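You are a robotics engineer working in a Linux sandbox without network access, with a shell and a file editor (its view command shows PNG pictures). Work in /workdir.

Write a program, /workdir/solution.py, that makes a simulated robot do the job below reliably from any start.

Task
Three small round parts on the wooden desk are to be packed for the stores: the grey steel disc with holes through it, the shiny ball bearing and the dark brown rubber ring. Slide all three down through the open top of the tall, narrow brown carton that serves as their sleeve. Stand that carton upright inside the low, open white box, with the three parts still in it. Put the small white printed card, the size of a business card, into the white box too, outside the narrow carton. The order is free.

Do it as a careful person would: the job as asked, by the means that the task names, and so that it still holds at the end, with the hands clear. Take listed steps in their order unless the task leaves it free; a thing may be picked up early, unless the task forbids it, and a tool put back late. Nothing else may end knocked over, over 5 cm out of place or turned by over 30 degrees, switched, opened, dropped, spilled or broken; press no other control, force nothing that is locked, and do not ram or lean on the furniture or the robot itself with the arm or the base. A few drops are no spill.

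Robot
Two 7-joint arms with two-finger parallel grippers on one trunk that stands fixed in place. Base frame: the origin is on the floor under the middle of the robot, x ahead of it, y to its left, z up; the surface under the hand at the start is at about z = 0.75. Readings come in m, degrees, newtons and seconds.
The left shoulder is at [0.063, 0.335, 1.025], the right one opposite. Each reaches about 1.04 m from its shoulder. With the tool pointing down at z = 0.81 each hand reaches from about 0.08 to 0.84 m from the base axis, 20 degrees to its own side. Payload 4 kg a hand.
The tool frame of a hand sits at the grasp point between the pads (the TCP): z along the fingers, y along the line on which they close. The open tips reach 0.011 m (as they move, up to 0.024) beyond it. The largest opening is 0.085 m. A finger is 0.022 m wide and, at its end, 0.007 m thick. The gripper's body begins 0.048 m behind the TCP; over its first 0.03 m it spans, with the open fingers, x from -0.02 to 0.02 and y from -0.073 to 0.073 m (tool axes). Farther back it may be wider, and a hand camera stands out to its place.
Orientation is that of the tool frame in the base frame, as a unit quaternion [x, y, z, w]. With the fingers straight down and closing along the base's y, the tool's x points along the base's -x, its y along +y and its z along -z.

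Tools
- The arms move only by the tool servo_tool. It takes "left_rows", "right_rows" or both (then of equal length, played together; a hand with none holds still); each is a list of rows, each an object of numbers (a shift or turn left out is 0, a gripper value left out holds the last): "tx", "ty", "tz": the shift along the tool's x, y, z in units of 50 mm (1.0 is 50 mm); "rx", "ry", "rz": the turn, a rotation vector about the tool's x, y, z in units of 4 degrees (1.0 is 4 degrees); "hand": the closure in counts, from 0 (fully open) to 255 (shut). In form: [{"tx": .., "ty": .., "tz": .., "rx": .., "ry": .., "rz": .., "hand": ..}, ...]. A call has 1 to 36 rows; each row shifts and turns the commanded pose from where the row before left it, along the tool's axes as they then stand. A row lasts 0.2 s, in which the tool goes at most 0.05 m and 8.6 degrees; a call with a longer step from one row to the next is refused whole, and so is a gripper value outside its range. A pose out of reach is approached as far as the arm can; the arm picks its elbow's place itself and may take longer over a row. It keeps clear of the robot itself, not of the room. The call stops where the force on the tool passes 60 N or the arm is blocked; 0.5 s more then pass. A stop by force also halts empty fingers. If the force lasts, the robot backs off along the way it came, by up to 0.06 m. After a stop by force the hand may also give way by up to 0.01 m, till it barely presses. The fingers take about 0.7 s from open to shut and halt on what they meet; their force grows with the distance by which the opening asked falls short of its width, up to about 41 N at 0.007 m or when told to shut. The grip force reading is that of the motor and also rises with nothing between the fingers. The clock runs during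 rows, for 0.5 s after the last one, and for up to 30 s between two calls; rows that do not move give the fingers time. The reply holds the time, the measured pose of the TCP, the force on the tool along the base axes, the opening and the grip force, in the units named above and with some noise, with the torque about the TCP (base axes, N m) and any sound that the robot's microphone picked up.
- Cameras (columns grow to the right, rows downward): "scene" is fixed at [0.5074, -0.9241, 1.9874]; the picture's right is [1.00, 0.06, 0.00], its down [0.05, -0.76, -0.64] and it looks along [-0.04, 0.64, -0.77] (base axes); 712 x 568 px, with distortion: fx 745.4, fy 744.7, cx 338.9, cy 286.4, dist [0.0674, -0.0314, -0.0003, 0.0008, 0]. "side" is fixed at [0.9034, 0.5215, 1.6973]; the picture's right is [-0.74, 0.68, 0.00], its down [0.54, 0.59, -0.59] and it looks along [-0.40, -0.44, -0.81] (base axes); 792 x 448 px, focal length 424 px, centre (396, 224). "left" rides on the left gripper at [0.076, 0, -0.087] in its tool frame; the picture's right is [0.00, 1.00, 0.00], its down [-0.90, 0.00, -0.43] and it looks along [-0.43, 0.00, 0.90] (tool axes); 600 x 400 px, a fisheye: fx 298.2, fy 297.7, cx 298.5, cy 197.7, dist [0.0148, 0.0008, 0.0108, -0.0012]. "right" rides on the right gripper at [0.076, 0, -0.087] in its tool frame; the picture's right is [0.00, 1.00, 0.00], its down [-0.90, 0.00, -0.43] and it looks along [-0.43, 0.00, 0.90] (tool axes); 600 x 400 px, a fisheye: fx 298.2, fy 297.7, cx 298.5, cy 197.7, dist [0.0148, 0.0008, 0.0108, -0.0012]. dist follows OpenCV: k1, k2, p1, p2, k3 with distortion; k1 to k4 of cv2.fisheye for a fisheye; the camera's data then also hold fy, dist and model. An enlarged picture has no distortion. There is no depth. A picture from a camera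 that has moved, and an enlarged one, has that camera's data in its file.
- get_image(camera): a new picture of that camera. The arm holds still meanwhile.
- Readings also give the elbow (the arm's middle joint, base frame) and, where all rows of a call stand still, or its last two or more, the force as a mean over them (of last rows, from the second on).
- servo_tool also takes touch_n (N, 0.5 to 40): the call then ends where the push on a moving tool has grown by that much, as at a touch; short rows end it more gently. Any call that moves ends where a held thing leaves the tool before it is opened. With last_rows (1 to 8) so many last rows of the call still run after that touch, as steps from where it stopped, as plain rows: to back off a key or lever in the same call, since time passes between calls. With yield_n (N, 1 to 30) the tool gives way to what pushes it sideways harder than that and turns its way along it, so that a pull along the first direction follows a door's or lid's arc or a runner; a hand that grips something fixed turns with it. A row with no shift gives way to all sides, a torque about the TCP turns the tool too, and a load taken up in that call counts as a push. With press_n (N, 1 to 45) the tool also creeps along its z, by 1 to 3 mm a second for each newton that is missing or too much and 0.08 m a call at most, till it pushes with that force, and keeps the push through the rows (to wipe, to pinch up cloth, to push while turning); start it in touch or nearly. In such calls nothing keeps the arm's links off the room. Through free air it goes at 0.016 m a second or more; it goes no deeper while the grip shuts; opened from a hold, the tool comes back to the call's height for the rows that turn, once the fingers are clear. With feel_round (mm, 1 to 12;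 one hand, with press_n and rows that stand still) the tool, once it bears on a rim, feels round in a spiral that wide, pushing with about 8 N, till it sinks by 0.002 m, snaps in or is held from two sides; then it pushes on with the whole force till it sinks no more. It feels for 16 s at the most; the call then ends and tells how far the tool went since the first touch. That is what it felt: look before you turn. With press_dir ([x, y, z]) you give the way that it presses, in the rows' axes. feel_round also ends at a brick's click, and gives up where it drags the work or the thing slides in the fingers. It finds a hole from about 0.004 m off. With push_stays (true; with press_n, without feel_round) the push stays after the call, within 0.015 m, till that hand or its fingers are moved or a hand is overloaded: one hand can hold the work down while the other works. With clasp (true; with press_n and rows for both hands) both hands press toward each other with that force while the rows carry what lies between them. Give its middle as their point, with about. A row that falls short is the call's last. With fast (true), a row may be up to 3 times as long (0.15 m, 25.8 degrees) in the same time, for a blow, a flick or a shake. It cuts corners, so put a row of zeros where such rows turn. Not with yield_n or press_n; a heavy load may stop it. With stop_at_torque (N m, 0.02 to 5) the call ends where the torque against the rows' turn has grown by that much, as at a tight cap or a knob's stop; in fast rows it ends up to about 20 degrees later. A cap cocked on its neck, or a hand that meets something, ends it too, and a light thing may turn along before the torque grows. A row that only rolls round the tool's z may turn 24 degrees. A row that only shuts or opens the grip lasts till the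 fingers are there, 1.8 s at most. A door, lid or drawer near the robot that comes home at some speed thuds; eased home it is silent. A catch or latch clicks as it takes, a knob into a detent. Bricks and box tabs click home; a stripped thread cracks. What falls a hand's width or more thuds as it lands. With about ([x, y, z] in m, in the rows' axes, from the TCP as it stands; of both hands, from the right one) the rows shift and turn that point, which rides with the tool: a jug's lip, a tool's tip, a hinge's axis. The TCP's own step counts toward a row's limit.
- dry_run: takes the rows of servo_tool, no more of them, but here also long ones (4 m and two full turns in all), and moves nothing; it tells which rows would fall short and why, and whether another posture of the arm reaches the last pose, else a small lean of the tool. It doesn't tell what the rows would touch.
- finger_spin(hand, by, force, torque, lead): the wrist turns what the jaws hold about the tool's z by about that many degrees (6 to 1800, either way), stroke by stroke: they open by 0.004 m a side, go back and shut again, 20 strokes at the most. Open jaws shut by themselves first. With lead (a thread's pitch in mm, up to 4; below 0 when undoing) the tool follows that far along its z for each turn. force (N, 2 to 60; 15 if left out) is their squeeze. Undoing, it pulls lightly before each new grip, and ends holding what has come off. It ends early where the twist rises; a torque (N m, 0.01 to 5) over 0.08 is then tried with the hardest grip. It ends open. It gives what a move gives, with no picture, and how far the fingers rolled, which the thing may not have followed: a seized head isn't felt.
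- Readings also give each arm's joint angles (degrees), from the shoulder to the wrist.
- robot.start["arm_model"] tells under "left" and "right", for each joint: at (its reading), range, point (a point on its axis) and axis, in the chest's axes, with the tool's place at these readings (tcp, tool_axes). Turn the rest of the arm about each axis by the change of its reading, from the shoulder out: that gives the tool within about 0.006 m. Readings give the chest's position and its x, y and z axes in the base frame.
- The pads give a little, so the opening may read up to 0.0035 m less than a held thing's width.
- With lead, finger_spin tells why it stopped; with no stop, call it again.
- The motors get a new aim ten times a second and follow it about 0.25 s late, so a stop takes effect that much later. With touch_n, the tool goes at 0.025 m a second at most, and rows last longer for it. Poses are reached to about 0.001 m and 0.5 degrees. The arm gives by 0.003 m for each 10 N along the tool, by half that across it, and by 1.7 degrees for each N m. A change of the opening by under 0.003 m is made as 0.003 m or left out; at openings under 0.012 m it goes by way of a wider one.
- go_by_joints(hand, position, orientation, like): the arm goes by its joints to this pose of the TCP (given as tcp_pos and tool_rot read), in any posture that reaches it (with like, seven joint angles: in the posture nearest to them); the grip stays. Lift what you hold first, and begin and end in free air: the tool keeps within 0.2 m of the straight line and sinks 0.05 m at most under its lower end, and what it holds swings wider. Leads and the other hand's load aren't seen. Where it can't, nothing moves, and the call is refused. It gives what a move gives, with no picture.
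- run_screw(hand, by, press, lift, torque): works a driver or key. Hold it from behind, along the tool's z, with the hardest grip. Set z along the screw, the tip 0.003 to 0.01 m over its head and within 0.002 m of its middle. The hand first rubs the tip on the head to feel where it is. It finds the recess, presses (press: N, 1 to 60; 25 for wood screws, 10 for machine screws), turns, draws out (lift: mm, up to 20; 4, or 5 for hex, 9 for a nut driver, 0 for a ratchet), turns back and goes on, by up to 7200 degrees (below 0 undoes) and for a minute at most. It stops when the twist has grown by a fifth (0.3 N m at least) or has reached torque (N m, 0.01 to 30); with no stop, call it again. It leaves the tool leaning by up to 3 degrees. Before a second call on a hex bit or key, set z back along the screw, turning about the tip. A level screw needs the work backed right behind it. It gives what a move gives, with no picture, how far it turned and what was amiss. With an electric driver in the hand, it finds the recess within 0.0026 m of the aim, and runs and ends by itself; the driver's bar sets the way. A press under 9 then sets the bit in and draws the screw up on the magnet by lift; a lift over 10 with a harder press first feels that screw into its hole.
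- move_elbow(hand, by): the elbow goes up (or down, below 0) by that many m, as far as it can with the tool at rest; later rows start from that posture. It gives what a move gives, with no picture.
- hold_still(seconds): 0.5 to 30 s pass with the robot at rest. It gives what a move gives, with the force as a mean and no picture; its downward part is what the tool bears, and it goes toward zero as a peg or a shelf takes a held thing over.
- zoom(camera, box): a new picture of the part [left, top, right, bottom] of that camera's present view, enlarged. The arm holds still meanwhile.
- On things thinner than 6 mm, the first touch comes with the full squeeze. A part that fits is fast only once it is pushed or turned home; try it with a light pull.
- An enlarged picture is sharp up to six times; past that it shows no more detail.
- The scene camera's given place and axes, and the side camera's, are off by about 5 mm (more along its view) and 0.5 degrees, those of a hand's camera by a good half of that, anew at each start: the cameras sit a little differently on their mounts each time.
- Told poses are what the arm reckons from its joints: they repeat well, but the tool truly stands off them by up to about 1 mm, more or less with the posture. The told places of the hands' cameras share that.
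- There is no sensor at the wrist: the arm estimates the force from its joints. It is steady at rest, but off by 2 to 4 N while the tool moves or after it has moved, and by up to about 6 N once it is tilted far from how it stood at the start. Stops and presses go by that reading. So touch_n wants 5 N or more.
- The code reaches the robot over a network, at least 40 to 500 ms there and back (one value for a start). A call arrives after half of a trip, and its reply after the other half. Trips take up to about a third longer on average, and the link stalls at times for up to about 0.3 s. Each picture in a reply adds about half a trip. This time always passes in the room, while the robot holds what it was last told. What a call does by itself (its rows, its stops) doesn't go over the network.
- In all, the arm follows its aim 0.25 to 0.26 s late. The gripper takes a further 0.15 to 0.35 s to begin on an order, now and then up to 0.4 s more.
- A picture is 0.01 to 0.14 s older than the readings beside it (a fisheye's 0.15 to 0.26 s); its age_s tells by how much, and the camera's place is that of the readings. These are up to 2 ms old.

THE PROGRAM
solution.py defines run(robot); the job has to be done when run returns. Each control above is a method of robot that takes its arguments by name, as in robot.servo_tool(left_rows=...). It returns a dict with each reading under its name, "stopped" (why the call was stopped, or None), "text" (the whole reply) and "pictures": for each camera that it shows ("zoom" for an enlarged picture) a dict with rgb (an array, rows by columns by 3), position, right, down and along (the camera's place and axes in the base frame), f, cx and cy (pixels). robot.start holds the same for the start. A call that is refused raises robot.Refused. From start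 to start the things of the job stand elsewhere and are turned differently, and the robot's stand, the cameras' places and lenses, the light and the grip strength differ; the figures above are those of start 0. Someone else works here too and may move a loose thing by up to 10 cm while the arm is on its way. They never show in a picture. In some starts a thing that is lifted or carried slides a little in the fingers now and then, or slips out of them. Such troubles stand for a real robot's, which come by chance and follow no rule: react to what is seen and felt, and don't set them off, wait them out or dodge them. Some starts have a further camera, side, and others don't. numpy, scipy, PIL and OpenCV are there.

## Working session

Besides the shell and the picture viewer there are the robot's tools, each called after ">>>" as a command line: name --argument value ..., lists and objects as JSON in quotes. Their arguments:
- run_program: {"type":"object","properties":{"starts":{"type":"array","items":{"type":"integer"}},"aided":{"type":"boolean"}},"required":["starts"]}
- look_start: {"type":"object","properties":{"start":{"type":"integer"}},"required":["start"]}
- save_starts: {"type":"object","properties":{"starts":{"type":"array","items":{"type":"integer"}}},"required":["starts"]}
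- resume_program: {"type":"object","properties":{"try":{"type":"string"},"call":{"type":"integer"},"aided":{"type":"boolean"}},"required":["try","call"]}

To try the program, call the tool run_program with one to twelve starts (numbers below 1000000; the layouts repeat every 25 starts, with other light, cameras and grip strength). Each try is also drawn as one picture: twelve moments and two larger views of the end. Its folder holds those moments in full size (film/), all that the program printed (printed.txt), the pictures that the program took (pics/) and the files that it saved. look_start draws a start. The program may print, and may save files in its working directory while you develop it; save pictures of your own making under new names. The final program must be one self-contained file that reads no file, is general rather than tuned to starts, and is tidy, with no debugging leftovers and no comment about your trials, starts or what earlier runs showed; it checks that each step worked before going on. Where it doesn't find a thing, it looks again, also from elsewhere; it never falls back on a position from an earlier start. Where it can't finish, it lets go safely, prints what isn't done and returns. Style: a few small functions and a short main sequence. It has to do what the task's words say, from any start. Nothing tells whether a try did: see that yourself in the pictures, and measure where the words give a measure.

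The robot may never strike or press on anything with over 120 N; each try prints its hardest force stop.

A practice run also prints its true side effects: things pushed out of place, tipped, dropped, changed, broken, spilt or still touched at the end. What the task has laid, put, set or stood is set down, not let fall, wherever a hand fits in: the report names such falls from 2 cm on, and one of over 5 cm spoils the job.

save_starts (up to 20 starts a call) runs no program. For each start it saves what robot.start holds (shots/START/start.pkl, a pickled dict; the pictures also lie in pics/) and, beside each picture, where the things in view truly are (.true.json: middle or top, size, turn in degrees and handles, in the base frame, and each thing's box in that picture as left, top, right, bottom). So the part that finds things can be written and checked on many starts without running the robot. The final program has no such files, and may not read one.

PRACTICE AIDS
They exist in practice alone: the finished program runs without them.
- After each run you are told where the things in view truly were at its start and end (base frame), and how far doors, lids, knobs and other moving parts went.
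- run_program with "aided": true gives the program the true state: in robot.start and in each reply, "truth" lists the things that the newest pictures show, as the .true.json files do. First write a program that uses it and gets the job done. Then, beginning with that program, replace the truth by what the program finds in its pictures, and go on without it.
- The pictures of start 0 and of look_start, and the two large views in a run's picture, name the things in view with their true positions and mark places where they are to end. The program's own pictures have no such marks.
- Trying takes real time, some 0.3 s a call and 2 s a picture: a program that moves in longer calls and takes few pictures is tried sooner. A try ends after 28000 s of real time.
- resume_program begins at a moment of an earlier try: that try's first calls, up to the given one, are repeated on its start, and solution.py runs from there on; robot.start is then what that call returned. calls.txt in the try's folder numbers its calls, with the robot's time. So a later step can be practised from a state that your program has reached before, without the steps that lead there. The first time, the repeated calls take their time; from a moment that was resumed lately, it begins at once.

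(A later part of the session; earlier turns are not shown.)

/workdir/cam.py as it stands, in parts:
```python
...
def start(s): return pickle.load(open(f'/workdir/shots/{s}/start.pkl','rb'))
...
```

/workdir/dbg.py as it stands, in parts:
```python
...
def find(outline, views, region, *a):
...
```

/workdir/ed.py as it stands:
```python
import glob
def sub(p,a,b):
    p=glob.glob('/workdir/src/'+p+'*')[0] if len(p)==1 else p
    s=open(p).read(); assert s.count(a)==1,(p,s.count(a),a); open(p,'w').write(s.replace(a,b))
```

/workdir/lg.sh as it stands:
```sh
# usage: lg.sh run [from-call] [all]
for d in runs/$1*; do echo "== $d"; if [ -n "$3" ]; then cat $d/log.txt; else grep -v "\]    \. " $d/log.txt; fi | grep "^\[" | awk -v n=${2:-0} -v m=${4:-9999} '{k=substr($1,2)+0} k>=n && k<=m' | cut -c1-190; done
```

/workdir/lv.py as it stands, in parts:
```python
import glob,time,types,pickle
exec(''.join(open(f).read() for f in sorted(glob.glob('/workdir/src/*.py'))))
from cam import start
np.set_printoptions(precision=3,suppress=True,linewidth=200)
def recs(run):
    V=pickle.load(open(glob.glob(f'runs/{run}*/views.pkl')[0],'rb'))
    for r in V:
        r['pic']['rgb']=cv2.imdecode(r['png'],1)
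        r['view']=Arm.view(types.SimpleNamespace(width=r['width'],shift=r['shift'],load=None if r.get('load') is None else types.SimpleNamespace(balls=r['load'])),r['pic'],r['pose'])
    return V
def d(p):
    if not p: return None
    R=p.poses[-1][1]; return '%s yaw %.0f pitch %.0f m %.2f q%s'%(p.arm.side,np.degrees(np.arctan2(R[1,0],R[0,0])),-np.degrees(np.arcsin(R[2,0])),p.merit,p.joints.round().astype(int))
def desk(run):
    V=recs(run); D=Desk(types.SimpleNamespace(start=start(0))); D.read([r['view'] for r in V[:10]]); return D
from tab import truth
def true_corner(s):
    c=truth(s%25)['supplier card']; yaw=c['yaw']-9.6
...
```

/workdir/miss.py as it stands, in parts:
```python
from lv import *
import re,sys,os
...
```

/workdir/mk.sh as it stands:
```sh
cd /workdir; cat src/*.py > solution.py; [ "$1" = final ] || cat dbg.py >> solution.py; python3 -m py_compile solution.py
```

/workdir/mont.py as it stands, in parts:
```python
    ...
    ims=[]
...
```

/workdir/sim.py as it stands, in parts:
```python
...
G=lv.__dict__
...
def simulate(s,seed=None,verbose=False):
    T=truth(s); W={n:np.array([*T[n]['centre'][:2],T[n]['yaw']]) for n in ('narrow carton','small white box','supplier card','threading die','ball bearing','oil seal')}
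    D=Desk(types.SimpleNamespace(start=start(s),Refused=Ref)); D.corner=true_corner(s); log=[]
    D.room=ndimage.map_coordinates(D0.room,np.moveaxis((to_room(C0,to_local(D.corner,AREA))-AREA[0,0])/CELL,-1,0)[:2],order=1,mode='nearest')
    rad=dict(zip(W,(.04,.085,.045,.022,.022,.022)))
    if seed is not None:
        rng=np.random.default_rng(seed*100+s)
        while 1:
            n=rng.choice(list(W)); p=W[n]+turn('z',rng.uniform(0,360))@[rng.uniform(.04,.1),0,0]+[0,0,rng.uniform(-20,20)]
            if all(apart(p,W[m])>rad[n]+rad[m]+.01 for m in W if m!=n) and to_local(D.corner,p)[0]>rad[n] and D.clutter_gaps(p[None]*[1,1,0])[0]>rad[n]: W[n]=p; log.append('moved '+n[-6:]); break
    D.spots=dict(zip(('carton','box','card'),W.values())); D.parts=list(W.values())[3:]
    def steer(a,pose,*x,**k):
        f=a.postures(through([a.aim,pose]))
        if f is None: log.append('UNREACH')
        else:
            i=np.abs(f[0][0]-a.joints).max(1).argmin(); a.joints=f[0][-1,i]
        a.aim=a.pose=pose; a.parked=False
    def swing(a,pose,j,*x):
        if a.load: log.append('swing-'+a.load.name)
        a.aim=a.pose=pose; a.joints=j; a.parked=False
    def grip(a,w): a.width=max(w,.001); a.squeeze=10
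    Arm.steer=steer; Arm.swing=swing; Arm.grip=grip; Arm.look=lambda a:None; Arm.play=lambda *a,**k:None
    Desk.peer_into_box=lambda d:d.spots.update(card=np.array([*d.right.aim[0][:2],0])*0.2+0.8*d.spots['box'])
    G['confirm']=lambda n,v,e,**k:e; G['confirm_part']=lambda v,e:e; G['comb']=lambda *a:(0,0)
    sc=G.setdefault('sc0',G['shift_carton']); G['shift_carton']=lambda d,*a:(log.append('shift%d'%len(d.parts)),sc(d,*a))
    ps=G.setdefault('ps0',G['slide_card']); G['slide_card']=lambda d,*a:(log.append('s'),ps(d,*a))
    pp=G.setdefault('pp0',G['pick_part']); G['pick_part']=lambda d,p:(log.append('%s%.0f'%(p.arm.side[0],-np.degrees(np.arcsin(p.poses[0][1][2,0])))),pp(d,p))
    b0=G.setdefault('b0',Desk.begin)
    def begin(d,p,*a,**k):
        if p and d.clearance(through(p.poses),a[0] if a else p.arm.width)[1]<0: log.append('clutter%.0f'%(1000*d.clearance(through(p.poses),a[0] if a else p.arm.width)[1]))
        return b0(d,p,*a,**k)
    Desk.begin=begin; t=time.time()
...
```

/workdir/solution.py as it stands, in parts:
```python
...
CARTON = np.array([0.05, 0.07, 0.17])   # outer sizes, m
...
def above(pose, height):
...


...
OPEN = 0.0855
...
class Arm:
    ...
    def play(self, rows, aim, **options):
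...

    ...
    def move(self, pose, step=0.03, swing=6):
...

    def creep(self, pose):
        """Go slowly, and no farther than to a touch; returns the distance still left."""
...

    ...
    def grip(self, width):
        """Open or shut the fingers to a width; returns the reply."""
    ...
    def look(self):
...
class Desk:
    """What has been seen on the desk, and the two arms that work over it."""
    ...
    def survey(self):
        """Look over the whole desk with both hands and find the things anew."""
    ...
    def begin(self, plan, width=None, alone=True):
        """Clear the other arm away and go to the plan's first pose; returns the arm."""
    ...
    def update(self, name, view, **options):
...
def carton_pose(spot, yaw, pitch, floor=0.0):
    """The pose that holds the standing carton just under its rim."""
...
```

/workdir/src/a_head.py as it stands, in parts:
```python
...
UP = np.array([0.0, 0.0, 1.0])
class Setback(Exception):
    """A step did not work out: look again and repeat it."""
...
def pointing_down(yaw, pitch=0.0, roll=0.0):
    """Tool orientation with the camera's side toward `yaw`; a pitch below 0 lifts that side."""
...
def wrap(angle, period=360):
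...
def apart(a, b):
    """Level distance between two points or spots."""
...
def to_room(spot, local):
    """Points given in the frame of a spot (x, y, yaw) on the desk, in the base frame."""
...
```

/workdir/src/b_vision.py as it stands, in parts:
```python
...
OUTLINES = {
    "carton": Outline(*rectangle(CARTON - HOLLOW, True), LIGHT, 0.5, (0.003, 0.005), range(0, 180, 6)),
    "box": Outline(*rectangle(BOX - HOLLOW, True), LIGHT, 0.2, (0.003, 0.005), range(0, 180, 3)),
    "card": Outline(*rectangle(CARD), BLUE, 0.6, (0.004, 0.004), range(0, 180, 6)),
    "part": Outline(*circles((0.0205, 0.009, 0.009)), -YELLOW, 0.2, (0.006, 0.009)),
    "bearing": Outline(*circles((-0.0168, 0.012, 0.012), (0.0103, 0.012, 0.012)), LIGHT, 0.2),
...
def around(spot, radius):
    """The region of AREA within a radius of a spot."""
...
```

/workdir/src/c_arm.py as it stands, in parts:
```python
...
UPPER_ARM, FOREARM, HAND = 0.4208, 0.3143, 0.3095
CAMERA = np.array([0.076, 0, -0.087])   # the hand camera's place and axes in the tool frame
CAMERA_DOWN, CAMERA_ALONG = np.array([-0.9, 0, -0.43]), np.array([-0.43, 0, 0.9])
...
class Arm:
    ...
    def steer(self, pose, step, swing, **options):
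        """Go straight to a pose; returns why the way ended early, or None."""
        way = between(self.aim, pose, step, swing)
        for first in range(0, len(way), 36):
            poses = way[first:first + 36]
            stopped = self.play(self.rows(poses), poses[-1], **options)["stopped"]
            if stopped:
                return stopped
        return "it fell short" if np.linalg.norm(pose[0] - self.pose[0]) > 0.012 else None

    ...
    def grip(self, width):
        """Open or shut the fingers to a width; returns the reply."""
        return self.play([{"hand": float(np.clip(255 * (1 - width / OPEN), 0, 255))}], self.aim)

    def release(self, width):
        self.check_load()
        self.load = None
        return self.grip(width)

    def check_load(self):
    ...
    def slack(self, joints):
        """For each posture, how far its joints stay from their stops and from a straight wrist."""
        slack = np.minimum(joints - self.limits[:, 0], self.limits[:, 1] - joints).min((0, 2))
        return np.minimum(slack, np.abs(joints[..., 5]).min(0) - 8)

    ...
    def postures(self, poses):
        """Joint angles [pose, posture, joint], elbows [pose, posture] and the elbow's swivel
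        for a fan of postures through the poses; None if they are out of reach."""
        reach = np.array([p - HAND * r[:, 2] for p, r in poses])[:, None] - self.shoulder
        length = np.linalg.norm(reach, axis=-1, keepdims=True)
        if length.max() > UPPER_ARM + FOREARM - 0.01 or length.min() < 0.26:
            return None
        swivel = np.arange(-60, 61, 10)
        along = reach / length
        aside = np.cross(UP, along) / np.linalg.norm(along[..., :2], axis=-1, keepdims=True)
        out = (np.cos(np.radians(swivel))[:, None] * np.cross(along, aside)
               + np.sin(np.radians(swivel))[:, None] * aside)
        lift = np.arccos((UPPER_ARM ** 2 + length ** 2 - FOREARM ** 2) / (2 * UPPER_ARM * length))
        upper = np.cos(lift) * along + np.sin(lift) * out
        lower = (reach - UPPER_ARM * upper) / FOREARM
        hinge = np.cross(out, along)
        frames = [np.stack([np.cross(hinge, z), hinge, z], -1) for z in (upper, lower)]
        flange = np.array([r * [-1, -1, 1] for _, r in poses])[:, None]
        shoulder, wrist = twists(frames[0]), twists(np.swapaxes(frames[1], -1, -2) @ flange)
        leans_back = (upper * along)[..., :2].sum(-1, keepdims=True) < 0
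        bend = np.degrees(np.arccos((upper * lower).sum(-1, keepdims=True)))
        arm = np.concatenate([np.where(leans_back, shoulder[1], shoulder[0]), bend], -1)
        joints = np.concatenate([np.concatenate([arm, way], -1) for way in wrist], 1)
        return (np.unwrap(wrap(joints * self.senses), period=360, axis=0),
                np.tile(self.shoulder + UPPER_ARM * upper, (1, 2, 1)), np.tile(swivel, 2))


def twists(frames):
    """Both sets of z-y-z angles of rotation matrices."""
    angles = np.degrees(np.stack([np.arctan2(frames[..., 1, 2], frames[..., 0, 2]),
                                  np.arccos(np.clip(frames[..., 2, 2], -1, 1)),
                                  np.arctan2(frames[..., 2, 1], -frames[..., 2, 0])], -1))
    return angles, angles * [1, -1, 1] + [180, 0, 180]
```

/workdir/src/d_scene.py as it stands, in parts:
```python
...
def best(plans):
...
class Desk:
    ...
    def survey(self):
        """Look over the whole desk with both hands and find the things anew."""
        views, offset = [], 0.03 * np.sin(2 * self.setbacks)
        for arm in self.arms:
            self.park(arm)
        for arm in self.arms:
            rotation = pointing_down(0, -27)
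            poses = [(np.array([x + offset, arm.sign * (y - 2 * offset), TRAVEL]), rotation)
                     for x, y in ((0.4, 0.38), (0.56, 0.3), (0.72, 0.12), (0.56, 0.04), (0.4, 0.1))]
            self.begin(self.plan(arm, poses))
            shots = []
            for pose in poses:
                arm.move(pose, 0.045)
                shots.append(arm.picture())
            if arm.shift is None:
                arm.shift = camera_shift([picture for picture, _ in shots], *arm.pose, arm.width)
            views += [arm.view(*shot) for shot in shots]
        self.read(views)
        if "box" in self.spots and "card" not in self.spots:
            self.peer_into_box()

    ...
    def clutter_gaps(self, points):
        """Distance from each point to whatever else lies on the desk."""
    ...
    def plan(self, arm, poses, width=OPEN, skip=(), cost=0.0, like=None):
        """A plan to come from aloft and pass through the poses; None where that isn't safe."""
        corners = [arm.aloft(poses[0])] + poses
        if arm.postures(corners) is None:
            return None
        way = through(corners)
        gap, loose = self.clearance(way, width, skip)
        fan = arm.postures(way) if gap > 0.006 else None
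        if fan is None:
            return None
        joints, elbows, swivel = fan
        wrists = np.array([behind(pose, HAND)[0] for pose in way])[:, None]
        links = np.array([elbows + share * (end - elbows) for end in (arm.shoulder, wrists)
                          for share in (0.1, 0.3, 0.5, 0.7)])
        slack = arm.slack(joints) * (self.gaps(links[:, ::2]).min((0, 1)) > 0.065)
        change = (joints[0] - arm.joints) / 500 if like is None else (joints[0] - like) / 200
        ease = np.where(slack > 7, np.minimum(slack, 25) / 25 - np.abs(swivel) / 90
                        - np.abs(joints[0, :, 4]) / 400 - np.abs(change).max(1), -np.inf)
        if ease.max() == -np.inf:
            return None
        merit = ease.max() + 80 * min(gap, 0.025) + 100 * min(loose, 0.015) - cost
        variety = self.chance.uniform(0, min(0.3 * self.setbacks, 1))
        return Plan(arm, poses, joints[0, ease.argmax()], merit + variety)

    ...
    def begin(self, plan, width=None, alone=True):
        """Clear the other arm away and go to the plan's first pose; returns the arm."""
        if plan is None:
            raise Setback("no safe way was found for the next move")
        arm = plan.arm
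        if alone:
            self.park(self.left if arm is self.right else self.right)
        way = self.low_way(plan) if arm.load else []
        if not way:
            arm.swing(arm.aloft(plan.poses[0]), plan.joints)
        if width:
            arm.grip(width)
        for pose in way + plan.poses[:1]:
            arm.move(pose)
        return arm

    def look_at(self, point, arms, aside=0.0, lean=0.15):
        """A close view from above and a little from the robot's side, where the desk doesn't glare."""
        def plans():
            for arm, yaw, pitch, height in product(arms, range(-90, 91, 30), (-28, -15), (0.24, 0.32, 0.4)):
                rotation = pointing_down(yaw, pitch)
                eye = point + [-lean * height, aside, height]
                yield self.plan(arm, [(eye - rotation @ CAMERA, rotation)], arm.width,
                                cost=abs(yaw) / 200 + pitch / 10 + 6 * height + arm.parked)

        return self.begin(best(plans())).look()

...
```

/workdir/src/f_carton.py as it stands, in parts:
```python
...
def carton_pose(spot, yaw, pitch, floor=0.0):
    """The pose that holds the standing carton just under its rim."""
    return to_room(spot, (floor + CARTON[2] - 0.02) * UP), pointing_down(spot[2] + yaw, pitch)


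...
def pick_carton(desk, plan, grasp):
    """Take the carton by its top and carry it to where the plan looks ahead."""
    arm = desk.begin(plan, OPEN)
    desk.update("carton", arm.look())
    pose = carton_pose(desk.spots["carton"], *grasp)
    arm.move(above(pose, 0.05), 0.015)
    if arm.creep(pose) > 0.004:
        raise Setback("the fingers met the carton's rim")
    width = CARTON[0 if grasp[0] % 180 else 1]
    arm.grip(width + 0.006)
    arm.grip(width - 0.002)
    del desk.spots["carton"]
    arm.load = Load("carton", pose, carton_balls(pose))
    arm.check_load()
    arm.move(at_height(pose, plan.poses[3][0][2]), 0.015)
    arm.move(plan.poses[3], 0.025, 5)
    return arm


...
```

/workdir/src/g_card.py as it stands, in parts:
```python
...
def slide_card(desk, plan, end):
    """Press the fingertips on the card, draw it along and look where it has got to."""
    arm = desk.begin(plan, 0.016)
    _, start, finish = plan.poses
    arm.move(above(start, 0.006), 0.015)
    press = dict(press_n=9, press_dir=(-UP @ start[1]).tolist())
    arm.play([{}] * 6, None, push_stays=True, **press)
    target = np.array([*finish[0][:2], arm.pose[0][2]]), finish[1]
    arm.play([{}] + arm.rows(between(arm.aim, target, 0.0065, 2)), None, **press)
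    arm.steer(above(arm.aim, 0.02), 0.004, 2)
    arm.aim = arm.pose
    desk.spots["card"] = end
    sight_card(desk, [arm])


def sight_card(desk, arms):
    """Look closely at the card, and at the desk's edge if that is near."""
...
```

>>> resume_program --try "015_start65" --call 200 --aided true

```text
start 65: the program ran to its end; ended at 471 s after 24 calls; force stops 0; side effects: none; picture: runs/016_start65/film.png
truly, at the start (base frame, m): threading die middle [0.511, 0.153, 0.757], turned 48.0 degrees; narrow carton middle [0.643, 0.068, 0.835], turned -125.0 degrees; ball bearing middle [0.53, 0.017, 0.756], turned 43.0 degrees; oil seal middle [0.674, -0.053, 0.754], turned 43.0 degrees; small white box top [0.535, -0.276, 0.754], turned -2.0 degrees; supplier card middle [0.774, 0.223, 0.75], turned 7.0 degrees; small white box middle [0.535, -0.276, 0.785], turned -2.0 degrees
truly, at the end (base frame, m): threading die middle [0.633, 0.056, 0.807], turned -24.0 degrees; narrow carton middle [0.632, 0.052, 0.835], turned -122.0 degrees; ball bearing middle [0.627, 0.042, 0.774], turned 137.0 degrees; oil seal middle [0.586, 0.327, 0.771], turned 113.0 degrees; small white box top [0.535, -0.276, 0.754], turned -2.0 degrees; supplier card middle [0.543, -0.235, 0.754], turned 87.0 degrees; small white box middle [0.535, -0.276, 0.785], turned -2.0 degrees; small mug middle [0.872, 0.137, 0.793], turned -23.0 degrees; far pedestal top drawer middle [0.589, 0.257, 0.578], slid to 0.02 (shut 0.0, open 0.4); stapled report middle [1.002, 0.316, 0.805], turned -68.0 degrees; stapled report middle [0.996, 0.339, 0.815], turned -83.0 degrees; stapled report middle [1.015, 0.319, 0.82], turned -92.0 degrees; tyre size booklet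 middle [1.073, 0.095, 0.773], turned 86.0 degrees; price list middle [1.074, 0.092, 0.758], turned 85.0 degrees; stapled report middle [1.018, 0.327, 0.81], turned -86.0 degrees; parts catalogue middle [1.048, -0.109, 0.791], turned -95.0 degrees
truly, parts that move: far pedestal top drawer slides from 0 (shut) to 400 (open) mm: 20 at the start, 20 to 20 on the way, 20 at the end; desk chair seat turns from -170 (shut) to 170 (open) degrees: -0 at the start, -0 to -0 on the way, -0 at the end; far pedestal middle drawer slides from 0 (shut) to 400 (open) mm: 0 at the start, 0 to 0 on the way, 0 at the end
0.068 447.5 0.0684 0.0 [0.6647, 0.0878, 0.8993] None
  448.9 0.0684 0.0
  449.8 0.0684 0.0
0.08 451.5 0.0805 0.1 [0.6648, 0.0878, 0.8993] None
0.072 453.3 0.0724 0.0 [0.6647, 0.0878, 0.8993] None
  454.2 0.0724 0.1
0.068 455.6 0.0684 0.0 [0.6647, 0.0878, 0.8993] None
  456.5 0.0684 0.1
0.0645 458.0 0.0644 0.1 [0.6647, 0.0878, 0.8993] None
  458.9 0.0644 0.0
0.061 460.4 0.0612 0.0 [0.6647, 0.0878, 0.8993] None
  461.3 0.0612 0.1
0.08 462.9 0.0805 0.0 [0.6647, 0.0878, 0.8993] None
  463.8 0.0805 0.1
0.072 465.2 0.0724 0.1 [0.6647, 0.0878, 0.8993] None
  466.1 0.0724 0.1
0.068 467.5 0.0684 0.0 [0.6648, 0.0878, 0.8993] None
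  468.4 0.0684 0.0
0.0645 469.9 0.0644 0.1 [0.6648, 0.0877, 0.8993] None
  470.9 0.0644 0.0
```

```bash
cd /workdir && cat src/*.py > solution.py; cat >> solution.py <<'EOF'

def run(robot):
    desk=Desk(robot); desk.survey()
    for yaws in ((0,180),(90,270)):
        opts=[(desk.plan(a,[above(p,0.1),p],OPEN,['carton']),y) for a in desk.arms for y in yaws for p in [carton_pose(desk.spots['carton'],y,0)]]
        plan,y=max([o for o in opts if o[0]],key=lambda o:o[0].merit)
        arm=desk.begin(plan,OPEN); desk.update('carton',arm.look()); pose=carton_pose(desk.spots['carton'],y,0); arm.creep(pose)
        w=CARTON[0 if y%180 else 1]; out=[]
        for d in (1,1,2,2,2,3,3,4,4,2):
            arm.grip(w+0.006); arm.grip(w-d/1000); a=(arm.width*1000,arm.squeeze); arm.play([{}],arm.aim)
            out.append('%d:%.1f/%.0f,%.1f/%.0f'%(d,*a,arm.width*1000,arm.squeeze))
        print(arm.side,*out); arm.grip(OPEN); arm.move(above(pose,0.1)); arm.look()
EOF
```

```text
(no output)
```

>>> run_program --starts '[65,62,66]' --aided true

```text
start 65: the program ran to its end; ended at 184 s after 115 calls; force stops 0; side effects: none; picture: runs/017_start65/film.png
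truly, at the start (base frame, m): threading die middle [0.511, 0.153, 0.757], turned 48.0 degrees; narrow carton middle [0.643, 0.068, 0.835], turned -125.0 degrees; ball bearing middle [0.53, 0.017, 0.756], turned 43.0 degrees; oil seal middle [0.674, -0.053, 0.754], turned 43.0 degrees; small white box top [0.535, -0.276, 0.754], turned -2.0 degrees; supplier card middle [0.774, 0.223, 0.75], turned 7.0 degrees; small white box middle [0.535, -0.276, 0.785], turned -2.0 degrees
truly, at the end (base frame, m): threading die middle [0.511, 0.153, 0.757], turned 48.0 degrees; narrow carton middle [0.643, 0.068, 0.835], turned -125.0 degrees; ball bearing middle [0.53, 0.017, 0.756], turned 43.0 degrees; oil seal middle [0.674, -0.053, 0.754], turned 43.0 degrees; small white box top [0.535, -0.276, 0.754], turned -2.0 degrees; supplier card middle [0.774, 0.223, 0.75], turned 7.0 degrees; small white box middle [0.535, -0.276, 0.785], turned -2.0 degrees; small mug middle [0.872, 0.137, 0.793], turned -23.0 degrees
truly, parts that move: far pedestal top drawer slides from 0 (shut) to 400 (open) mm: 20 at the start, 20 to 20 on the way, 20 at the end
left 1:70.4/2,69.1/0 1:69.1/0,69.1/0 2:68.0/1,68.0/0 2:68.0/0,68.0/0 2:68.0/0,68.0/0 3:67.7/1,67.7/1 3:67.7/2,67.7/3 4:66.4/2,66.4/1 4:66.4/1,66.4/0 2:67.1/0,67.1/0
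left 1:51.1/0,48.1/0 1:49.1/0,49.1/0 2:48.1/0,48.1/0 2:48.1/0,48.1/0 2:48.1/0,48.1/0 3:47.5/1,47.5/2 3:47.5/3,47.5/3 4:47.5/4,47.5/3 4:47.5/4,47.5/4 2:48.1/0,48.1/0

start 62: the program ran to its end; ended at 189 s after 115 calls; force stops 0; side effects: none; picture: runs/017_start62/film.png
truly, at the start (base frame, m): threading die middle [0.417, 0.162, 0.757], turned 127.0 degrees; narrow carton middle [0.542, 0.225, 0.835], turned 177.0 degrees; ball bearing middle [0.555, -0.098, 0.756], turned 73.0 degrees; oil seal middle [0.677, -0.04, 0.754], turned -85.0 degrees; small white box top [0.521, -0.26, 0.754], turned -155.0 degrees; supplier card middle [0.707, 0.289, 0.75], turned 8.0 degrees; small white box middle [0.521, -0.26, 0.785], turned -155.0 degrees
truly, at the end (base frame, m): threading die middle [0.417, 0.162, 0.757], turned 127.0 degrees; narrow carton middle [0.542, 0.225, 0.835], turned 177.0 degrees; ball bearing middle [0.555, -0.098, 0.756], turned 73.0 degrees; oil seal middle [0.677, -0.04, 0.754], turned -85.0 degrees; small white box top [0.521, -0.26, 0.754], turned -155.0 degrees; supplier card middle [0.707, 0.289, 0.75], turned 8.0 degrees; small white box middle [0.521, -0.26, 0.785], turned -155.0 degrees; small mug middle [0.806, 0.203, 0.793], turned -22.0 degrees; far pedestal top drawer middle [0.522, 0.322, 0.578], slid to 0.02 (shut 0.0, open 0.4)
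truly, parts that move: far pedestal top drawer slides from 0 (shut) to 400 (open) mm: 20 at the start, 20 to 20 on the way, 20 at the end
left 1:70.0/1,70.0/1 1:69.5/3,69.5/2 2:69.5/5,69.5/5 2:69.5/4,69.5/4 2:69.3/6,69.5/5 3:69.3/5,69.3/6 3:69.3/6,69.3/6 4:68.9/12,68.9/11 4:68.9/11,68.9/11 2:69.3/6,68.9/3
left 1:49.5/18,49.5/1 1:49.5/2,49.5/2 2:48.4/28,48.0/27 2:48.8/3,48.8/3 2:48.8/3,48.8/3 3:48.8/5,48.8/5 3:48.8/4,48.8/4 4:48.4/7,48.4/8 4:48.4/6,48.4/7 2:48.8/2,48.8/2

start 66: the program ran to its end; ended at 176 s after 115 calls; force stops 0; side effects: none; picture: runs/017_start66/film.png
truly, at the start (base frame, m): threading die middle [0.471, 0.126, 0.757], turned 40.0 degrees; narrow carton middle [0.633, 0.056, 0.835], turned 76.0 degrees; ball bearing middle [0.56, -0.04, 0.756], turned 164.0 degrees; oil seal middle [0.586, -0.262, 0.754], turned 43.0 degrees; small white box top [0.432, -0.129, 0.754], turned -176.0 degrees; supplier card middle [0.743, 0.236, 0.75], turned 6.0 degrees; small white box middle [0.432, -0.129, 0.785], turned -176.0 degrees
truly, at the end (base frame, m): threading die middle [0.471, 0.126, 0.757], turned 40.0 degrees; narrow carton middle [0.633, 0.056, 0.835], turned 76.0 degrees; ball bearing middle [0.56, -0.04, 0.756], turned 164.0 degrees; oil seal middle [0.586, -0.262, 0.754], turned 43.0 degrees; small white box top [0.432, -0.129, 0.754], turned -176.0 degrees; supplier card middle [0.743, 0.236, 0.75], turned 6.0 degrees; small white box middle [0.432, -0.129, 0.785], turned -176.0 degrees; small mug middle [0.84, 0.148, 0.793], turned -24.0 degrees
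truly, parts that move: far pedestal top drawer slides from 0 (shut) to 400 (open) mm: 20 at the start, 20 to 20 on the way, 20 at the end
left 1:72.7/3,69.6/2 1:69.6/3,69.6/2 2:69.6/5,69.6/4 2:69.1/7,69.1/6 2:69.6/4,69.6/4 3:69.1/8,69.1/8 3:69.1/7,69.1/8 4:69.1/10,69.1/10 4:69.1/10,69.1/11 2:69.6/4,69.6/4
left 1:49.9/2,49.9/1 1:49.9/2,49.9/2 2:49.7/4,49.7/5 2:49.7/5,49.7/5 2:49.7/6,49.7/7 3:49.7/9,49.7/9 3:49.7/8,49.7/8 4:49.2/13,49.2/11 4:49.2/12,49.2/13 2:49.7/5,49.7/5
```

```bash
cd /workdir && cat src/*.py > solution.py; cat >> solution.py <<'EOF'

def run(robot):
    desk=Desk(robot); desk.survey()
    for yaws in ((90,270),(0,180)):
        opts=[(desk.plan(a,[above(p,0.1),p],OPEN,['carton']),y) for a in desk.arms for y in yaws for p in [carton_pose(desk.spots['carton'],y,0)]]
        plan,y=max([o for o in opts if o[0]],key=lambda o:o[0].merit)
        arm=desk.begin(plan,OPEN); desk.update('carton',arm.look()); pose=carton_pose(desk.spots['carton'],y,0); arm.creep(pose)
        w=CARTON[0 if y%180 else 1]; out=[]
        for d in (-7,-3.8,-0.6,2.6,5.8,-7,-3.8,-0.6,2.6,5.8):
            arm.grip(w-d/1000); a=(arm.width*1000,arm.squeeze); arm.play([{}]*3,arm.aim)
            out.append('%.0f:%.1f/%.0f,%.1f/%.0f'%(d,*a,arm.width*1000,arm.squeeze))
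        print(arm.side,*out); arm.grip(OPEN); arm.move(above(pose,0.1)); arm.look()
EOF
```

```text
(no output)
```

>>> run_program --starts '[65,62,90]' --aided true

```text
start 65: the program ran to its end; ended at 163 s after 95 calls; force stops 0; side effects: none; picture: runs/018_start65/film.png
truly, at the start (base frame, m): threading die middle [0.511, 0.153, 0.757], turned 48.0 degrees; narrow carton middle [0.643, 0.068, 0.835], turned -125.0 degrees; ball bearing middle [0.53, 0.017, 0.756], turned 43.0 degrees; oil seal middle [0.674, -0.053, 0.754], turned 43.0 degrees; small white box top [0.535, -0.276, 0.754], turned -2.0 degrees; supplier card middle [0.774, 0.223, 0.75], turned 7.0 degrees; small white box middle [0.535, -0.276, 0.785], turned -2.0 degrees
truly, at the end (base frame, m): threading die middle [0.511, 0.153, 0.757], turned 48.0 degrees; narrow carton middle [0.643, 0.069, 0.835], turned -125.0 degrees; ball bearing middle [0.53, 0.017, 0.756], turned 43.0 degrees; oil seal middle [0.674, -0.053, 0.754], turned 43.0 degrees; small white box top [0.535, -0.276, 0.754], turned -2.0 degrees; supplier card middle [0.774, 0.223, 0.75], turned 7.0 degrees; small white box middle [0.535, -0.276, 0.785], turned -2.0 degrees; small mug middle [0.872, 0.137, 0.793], turned -23.0 degrees
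truly, parts that move: far pedestal top drawer slides from 0 (shut) to 400 (open) mm: 20 at the start, 20 to 20 on the way, 20 at the end
left -7:57.2/0,57.2/0 -4:53.3/0,53.3/0 -1:50.4/0,50.4/0 3:49.7/7,49.7/6 6:48.8/20,48.8/20 -7:56.9/0,56.9/0 -4:54.0/0,54.0/0 -1:50.8/0,50.8/0 3:49.1/7,49.1/7 6:48.8/20,48.8/20
left -7:76.9/0,76.9/0 -4:74.0/0,74.0/0 -1:70.7/0,70.7/0 3:69.7/7,69.7/7 6:68.8/16,68.8/16 -7:76.9/0,76.9/0 -4:74.0/0,74.0/0 -1:70.7/0,70.7/0 3:69.7/7,69.7/7 6:68.8/16,68.8/16

start 62: the program ran to its end; ended at 169 s after 95 calls; force stops 0; side effects: none; picture: runs/018_start62/film.png
truly, at the start (base frame, m): threading die middle [0.417, 0.162, 0.757], turned 127.0 degrees; narrow carton middle [0.542, 0.225, 0.835], turned 177.0 degrees; ball bearing middle [0.555, -0.098, 0.756], turned 73.0 degrees; oil seal middle [0.677, -0.04, 0.754], turned -85.0 degrees; small white box top [0.521, -0.26, 0.754], turned -155.0 degrees; supplier card middle [0.707, 0.289, 0.75], turned 8.0 degrees; small white box middle [0.521, -0.26, 0.785], turned -155.0 degrees
truly, at the end (base frame, m): threading die middle [0.417, 0.162, 0.757], turned 127.0 degrees; narrow carton middle [0.543, 0.225, 0.835], turned 177.0 degrees; ball bearing middle [0.555, -0.098, 0.756], turned 73.0 degrees; oil seal middle [0.677, -0.04, 0.754], turned -85.0 degrees; small white box top [0.521, -0.26, 0.754], turned -155.0 degrees; supplier card middle [0.707, 0.289, 0.75], turned 8.0 degrees; small white box middle [0.521, -0.26, 0.785], turned -155.0 degrees; small mug middle [0.806, 0.203, 0.793], turned -22.0 degrees; far pedestal top drawer middle [0.522, 0.322, 0.578], slid to 0.02 (shut 0.0, open 0.4)
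truly, parts that move: far pedestal top drawer slides from 0 (shut) to 400 (open) mm: 20 at the start, 20 to 20 on the way, 20 at the end
left -7:57.2/0,57.2/0 -4:53.2/0,53.2/0 -1:50.4/0,50.4/0 3:49.5/7,49.5/8 6:49.3/16,49.3/17 -7:57.2/0,57.2/0 -4:53.9/0,53.9/0 -1:49.9/0,49.9/0 3:49.5/8,49.5/7 6:48.8/16,49.3/16
left -7:77.2/0,77.2/0 -4:73.3/0,73.3/0 -1:70.0/0,70.0/0 3:69.5/5,69.5/6 6:68.9/15,68.9/15 -7:76.8/0,76.8/0 -4:73.9/0,73.9/0 -1:70.8/0,70.8/0 3:69.3/6,69.3/6 6:68.9/15,68.9/16

start 90: the program ran to its end; ended at 146 s after 95 calls; force stops 0; side effects: none; picture: runs/018_start90/film.png
truly, at the start (base frame, m): threading die middle [0.511, 0.153, 0.757], turned 48.0 degrees; narrow carton middle [0.643, 0.068, 0.835], turned -125.0 degrees; ball bearing middle [0.53, 0.017, 0.756], turned 43.0 degrees; oil seal middle [0.674, -0.054, 0.754], turned 43.0 degrees; small white box top [0.535, -0.276, 0.754], turned -2.0 degrees; supplier card middle [0.774, 0.223, 0.75], turned 7.0 degrees; small white box middle [0.535, -0.276, 0.785], turned -2.0 degrees
truly, at the end (base frame, m): threading die middle [0.511, 0.153, 0.757], turned 48.0 degrees; narrow carton middle [0.643, 0.069, 0.835], turned -125.0 degrees; ball bearing middle [0.53, 0.017, 0.756], turned 43.0 degrees; oil seal middle [0.674, -0.054, 0.754], turned 43.0 degrees; small white box top [0.535, -0.276, 0.754], turned -2.0 degrees; supplier card middle [0.774, 0.223, 0.75], turned 7.0 degrees; small white box middle [0.535, -0.276, 0.785], turned -2.0 degrees; small mug middle [0.872, 0.136, 0.793], turned -23.0 degrees
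truly, parts that move: far pedestal top drawer slides from 0 (shut) to 400 (open) mm: 20 at the start, 20 to 20 on the way, 20 at the end
left -7:57.1/0,57.1/0 -4:53.2/0,53.2/0 -1:50.4/0,50.4/0 3:49.6/5,49.6/5 6:49.3/14,49.3/14 -7:57.1/0,57.1/0 -4:53.2/0,53.2/0 -1:50.4/0,50.4/0 3:49.6/7,49.6/6 6:49.3/14,49.3/15
left -7:77.3/0,77.3/0 -4:73.1/0,73.1/0 -1:70.3/0,70.3/0 3:69.7/6,69.7/6 6:69.2/15,69.2/14 -7:77.3/0,77.3/0 -4:73.9/0,73.9/0 -1:70.0/0,70.0/0 3:69.7/5,69.7/6 6:69.2/14,69.2/14
```

```bash
cd /workdir && python3 -c "
from cam import start
print(start(0)['arm_model']['left']['range'])"; cat runs/015*/log.txt | grep go_by | grep -v REFUSED | sed -E 's/.*q \[(.*)\].*/\1/' | awk '{if($6<0)n++; else p++} END{print n,p}'; python3 miss.py 015 card 2;  for r in 52 68 70; do bash lg.sh 015_start$r 0 a | grep -B9 "SETBACK the card" | cut -c1-130; done
```

```text
[[-175.0, 175.0], [-126.0, 126.0], [-175.0, 175.0], [2.0, 145.0], [-175.0, 175.0], [-117.0, 117.0], [-175.0, 175.0]]
4 484
4
[116 255s]    . servo left 5 [0.7698, 0.2074, 0.7837] f [1.2, -0.7, -0.1] w 0.0163 0.0 q [ 12  60   1  58   4  47 -19] 
[116 255s]       TRUTH supplier card [0.691, 0.173, 0.75] yaw 5.0 tilt 0  in left tool [-87.4  27.7  11.2]
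[117 257s]    . servo left 6 [0.77, 0.2075, 0.776] f [-2.8, -1.5, 8.8] w 0.0163 0.0 q [ 12  61   1  58   4  46 -19] 
[118 263s]    . servo left 28 [0.6552, 0.3256, 0.7762] f [4.2, -5.5, 9.2] w 0.0168 1.2 q [  4  47   3  92   4  25 -19] 
[119 266s]    . servo left 5 [0.649, 0.3284, 0.7861] f [0.4, -2.9, -0.1] w 0.0161 0.1 q [  5  46   4  92   4  28 -19] 
[120 269s]    . servo left 12 [0.649, 0.3289, 1.1199] f [0.1, -2.8, -1.6] w 0.0161 0.0 q [  4  28   4  57   2  80 -15] 
[121 273s]    . go_by left 0 [0.5837, 0.3321, 1.1201] f [1.7, -2.1, 0.8] w 0.0161 0.1 q [ 11  14  29  85 -29  65  54] 
[122 276s]    . servo left 9 [0.5835, 0.3313, 0.8782] f [1.7, -2.8, 1.6] w 0.0161 0.0 q [  0  29  15 112 -58  31  91] 
[124 277s] FIND card 1 
[124 277s] SETBACK the card is not where it was expected
[164 304s]    . servo left 5 [0.7669, 0.1788, 0.7828] f [1.5, 1.8, -1.2] w 0.0155 0.1 q [ -2  72  -1  41 -37  70 101] 
[164 304s]       TRUTH supplier card [0.808, 0.213, 0.75] yaw 5.0 tilt 0  in left tool [-43.5 -44.2   9.5]
[165 306s]    . servo left 6 [0.7669, 0.1786, 0.776] f [-3.1, 3.6, 9.8] w 0.016 1.5 q [ -3  73  -1  40 -37  69 101] 
[166 312s]    . servo left 27 [0.6484, 0.2871, 0.7759] f [5.0, -3.1, 8.6] w 0.0155 0.0 q [-18  56  -7  83 -42  48 119] 
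[167 314s]    . servo left 5 [0.6441, 0.2923, 0.7882] f [1.0, 3.0, -2.1] w 0.0155 0.1 q [-17  54  -6  83 -41  50 118] 
[168 317s]    . servo left 12 [0.6459, 0.2916, 1.1208] f [1.4, 2.2, -2.0] w 0.0155 0.1 q [-15  35  -2  54 -33  89  88] 
[169 318s]    . go_by left 0 [0.5937, 0.302, 1.1201] f [0.5, 3.0, -1.0] w 0.0155 0.1 q [-12  22  -1  72 -27  78  76] 
[170 321s]    . servo left 9 [0.5941, 0.3016, 0.8769] f [0.9, 2.5, -1.9] w 0.0155 0.1 q [-16  36  -7  98 -34  42  96] 
[172 321s] FIND card 1 
[172 321s] SETBACK the card is not where it was expected
[115 254s]       TRUTH supplier card [0.639, 0.094, 0.751] yaw 17.0 tilt 0  in left tool [-54.6  28.4  19. ]
[116 256s]    . servo left 6 [0.6787, 0.1335, 0.7763] f [-4.9, 2.0, 8.8] w 0.016 0.0 q [ 12  56 -18  75  36  44 -61] 
[116 256s]       TRUTH supplier card [0.637, 0.09, 0.75] yaw 17.0 tilt 0  in left tool [-56.3  31.8  11.9]
[117 262s]    . servo left 27 [0.5459, 0.228, 0.776] f [3.5, -1.1, 10.4] w 0.0164 0.4 q [ 13  41  -7 109  39  23 -77] 
[118 264s]    . servo left 5 [0.5418, 0.2308, 0.7908] f [-1.6, 1.0, -0.2] w 0.016 0.0 q [ 11  39  -9 109  37  26 -74] 
[119 268s]    . servo left 11 [0.5399, 0.2305, 1.1206] f [-1.5, 0.2, 2.1] w 0.016 0.1 q [  2  17 -23  75  18  79 -49] 
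[120 270s]    . go_by left 0 [0.4739, 0.2061, 1.12] f [-2.1, 1.7, 0.6] w 0.016 0.1 q [ 32   5  -2  94  27  70 -71] 
[121 273s]    . servo left 9 [0.4744, 0.2066, 0.8768] f [-3.1, 1.4, 1.0] w 0.016 0.0 q [  40   24    7  122   48   30 -105] 
[123 274s] FIND card 1 
[123 274s] SETBACK the card is not where it was expected
```

View /workdir/v/a.jpg

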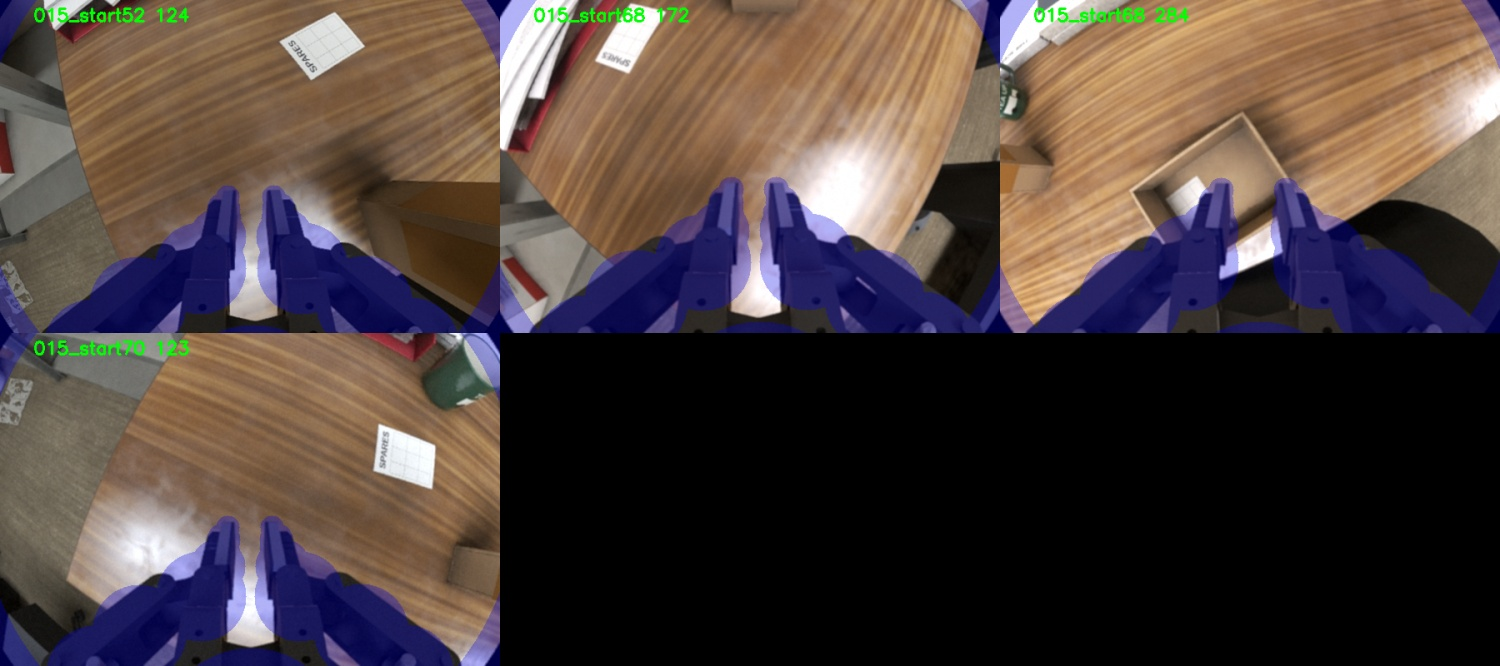

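```bash
cd /workdir && cat > p1.py <<'EOF'
from ed import sub
sub('c','''        shoulder, wrist = twists(frames[0]), twists(np.swapaxes(frames[1], -1, -2) @ flange)
        leans_back = (upper * along)[..., :2].sum(-1, keepdims=True) < 0
        bend = np.degrees(np.arccos((upper * lower).sum(-1, keepdims=True)))
        arm = np.concatenate([np.where(leans_back, shoulder[1], shoulder[0]), bend], -1)
        joints = np.concatenate([np.concatenate([arm, way], -1) for way in wrist], 1)
        return (np.unwrap(wrap(joints * self.senses), period=360, axis=0),
                np.tile(self.shoulder + UPPER_ARM * upper, (1, 2, 1)), np.tile(swivel, 2))
''','''        shoulder, wrist = twists(frames[0]), twists(np.swapaxes(frames[1], -1, -2) @ flange)
        leans_back = (upper * along)[..., :2].sum(-1) < 0
        shoulder[leans_back] = shoulder[leans_back] * [1, -1, 1] + [180, 0, 180]
        bend = np.degrees(np.arccos((upper * lower).sum(-1, keepdims=True)))
        joints = wrap(np.concatenate([shoulder, bend, wrist], -1) * self.senses)
        return np.unwrap(joints, period=360, axis=0), self.shoulder + UPPER_ARM * upper
''')
sub('c','''    """Both sets of z-y-z angles of rotation matrices."""
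    angles = np.degrees(np.stack([np.arctan2(frames[..., 1, 2], frames[..., 0, 2]),
                                  np.arccos(np.clip(frames[..., 2, 2], -1, 1)),
                                  np.arctan2(frames[..., 2, 1], -frames[..., 2, 0])], -1))
    return angles, angles * [1, -1, 1] + [180, 0, 180]
''','''    """The z-y-z angles of rotation matrices."""
    return np.degrees(np.stack([np.arctan2(frames[..., 1, 2], frames[..., 0, 2]),
                                np.arccos(np.clip(frames[..., 2, 2], -1, 1)),
                                np.arctan2(frames[..., 2, 1], -frames[..., 2, 0])], -1))
''')
sub('c','''        swivel = np.arange(-60, 61, 10)
''','')
sub('c','''        out = (np.cos(np.radians(swivel))[:, None] * np.cross(along, aside)
               + np.sin(np.radians(swivel))[:, None] * aside)
''','''        swivel = np.radians(SWIVELS)[:, None]
        out = np.cos(swivel) * np.cross(along, aside) + np.sin(swivel) * aside
''')
sub('c','''        """Joint angles [pose, posture, joint], elbows [pose, posture] and the elbow's swivel
        for a fan of postures through the poses; None if they are out of reach."""''','''        """Joint angles [pose, swivel, joint] and elbows [pose, swivel]; None if out of reach."""''')
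sub('c','''CAMERA = np.array([0.076''','''SWIVELS = np.arange(-60, 61, 10)        # how far the elbow may swing to either side
CAMERA = np.array([0.076''')
sub('c',"np.abs(joints[..., 5]).min(0) - 8)","joints[..., 5].min(0) - 8)")
sub('d','joints, elbows, swivel = fan','joints, elbows = fan')
sub('d','np.abs(swivel) / 90','np.abs(SWIVELS) / 90')
sub('c','''    def release(self, width):
        self.check_load()
        self.load = None
        return self.grip(width)
''','''    def grip_gently(self, width):
        """Shut in small steps on a frail thing of about this width, till the fingers feel it."""
        for opening in np.arange(width + 0.007, width - 0.011, -0.0033):
            self.grip(opening)
            if self.squeeze > 4.5:
                return

    def release(self, width):
        self.check_load()
        self.load = None
        self.grip(width)
''')
sub('c','''        """Open or shut the fingers to a width; returns the reply."""
        return self.play(''','''        self.play(''')
sub('f','''    width = CARTON[0 if grasp[0] % 180 else 1]
    arm.grip(width + 0.006)
    arm.grip(width - 0.002)
''','''    arm.grip_gently(CARTON[0 if grasp[0] % 180 else 1])
''')
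sub('f','''    """The pose that holds the standing carton just under its rim."""
    return to_room(spot, (floor + CARTON[2] - 0.02) * UP), pointing_down(spot[2] + yaw, pitch)
''','''    """The pose that holds the standing carton just under its rim, clear of the knuckles."""
    depth = np.interp(abs(pitch), (15, 45), (0.02, 0.006))
    return to_room(spot, (floor + CARTON[2] - depth) * UP), pointing_down(spot[2] + yaw, pitch)
''')
sub('d','''            self.begin(self.plan(arm, poses))
''','''            self.begin(self.plan(arm, poses), OPEN)
''')
sub('d','''                yield self.plan(arm, [(eye - rotation @ CAMERA, rotation)], arm.width,
''','''                yield self.plan(arm, [(eye - rotation @ CAMERA, rotation)],
''')
sub('d','return self.begin(best(plans())).look()','return self.begin(best(plans()), OPEN).look()')
sub('d','''        arm = plan.arm
        if alone:''','''        arm = plan.arm
        if width and arm.load:
            raise Setback(f"the {arm.side} hand is not free")
        if alone:''')
sub('g','''    arm.move(above(start, 0.006), 0.015)
    press''','''    arm.move(above(start, 0.006), 0.015)
    for spot in find(OUTLINES["card"], [arm.look()], around(desk.spots["card"], 0.12), 3)[:1]:
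        if apart(spot, desk.spots["card"]) > 0.012:
            desk.spots["card"] = spot
            return sight_card(desk, [arm])
    press''')
sub('/workdir/sim.py',"G['comb']=lambda *a:(0,0)","G['comb']=lambda *a:(0,0); G['find']=lambda *a:[]")
sub('/workdir/sim.py',"n=rng.choice(list(W));","n=rng.choice(list(W)) if seed<10 else 'supplier card';")
sub('/workdir/sim.py',"D.clutter_gaps(p[None]*[1,1,0])[0]>rad[n]:","D.clutter_gaps(p[None]*[1,1,0])[0]>rad[n]*(1 if seed<10 else .3):")
EOF
python3 p1.py && bash mk.sh && (python3 sim.py n 3 11 > v/sim1.txt 2>&1 & python3 sim.py 12 13 14 > v/sim2.txt 2>&1 & wait); grep -h -E "FAIL|UNREACH|clutter|Error" v/sim1.txt v/sim2.txt | cut -c1-320; wc -l v/sim1.txt v/sim2.txt
```

```text
10 None 5s l20 swing-part r10 r30 clutter-5 s s s
21 None 6s shift3 UNREACH l10 l10 r10 s s s
12 3 3s moved carton l20 swing-part r20 UNREACH l20 swing-part s s s
21 3 6s moved ng die shift3 UNREACH l10 l10 r10 s s s
10 11 4s moved r card l20 swing-part r10 r30 clutter-5 s s s
16 11 7s moved r card r10 l10 r10 s clutter-7 s s s
21 11 6s moved r card shift3 UNREACH l10 l10 r10 s s s
22 11 6s moved r card r10 swing-part l-0 swing-part shift1 r30 swing-part s clutter-1 s s swing-card
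3 12 5s moved r card l20 l20 shift1 l20 swing-part s clutter-0 s s
10 12 5s moved r card l20 swing-part r10 r30 clutter-5 s s s
16 12 7s moved r card r10 l10 r10 s clutter-5 s s
21 12 6s moved r card shift3 UNREACH l10 l10 r10 s s s
10 13 4s moved r card l20 swing-part r10 r30 clutter-5 s s s
18 13 3s moved r card l-0 l-10 l30 swing-part s clutter-4 s s s swing-card
21 13 7s moved r card shift3 UNREACH l10 l10 r10 s clutter-2 s s
6 14 5s moved r card l10 l30 swing-part l-0 s clutter-2 s s
10 14 4s moved r card l20 swing-part r10 r30 clutter-5 s s s
19 14 4s moved r card r10 swing-part r20 swing-part r10 s clutter-3 s s s swing-card
21 14 8s moved r card shift3 UNREACH l10 l10 r10 s s s
  75 v/sim1.txt
  75 v/sim2.txt
 150 total
```

```bash
cd /workdir && python3 - <<'EOF'
from ed import sub
sub('g','''    arm.move(above(start, 0.006), 0.015)
''','''    if arm.creep(above(start, 0.006)) > 0.004:
        raise Setback("the hand met something on its way to the card")
''')
EOF
bash mk.sh
```

```text
(no output)
```

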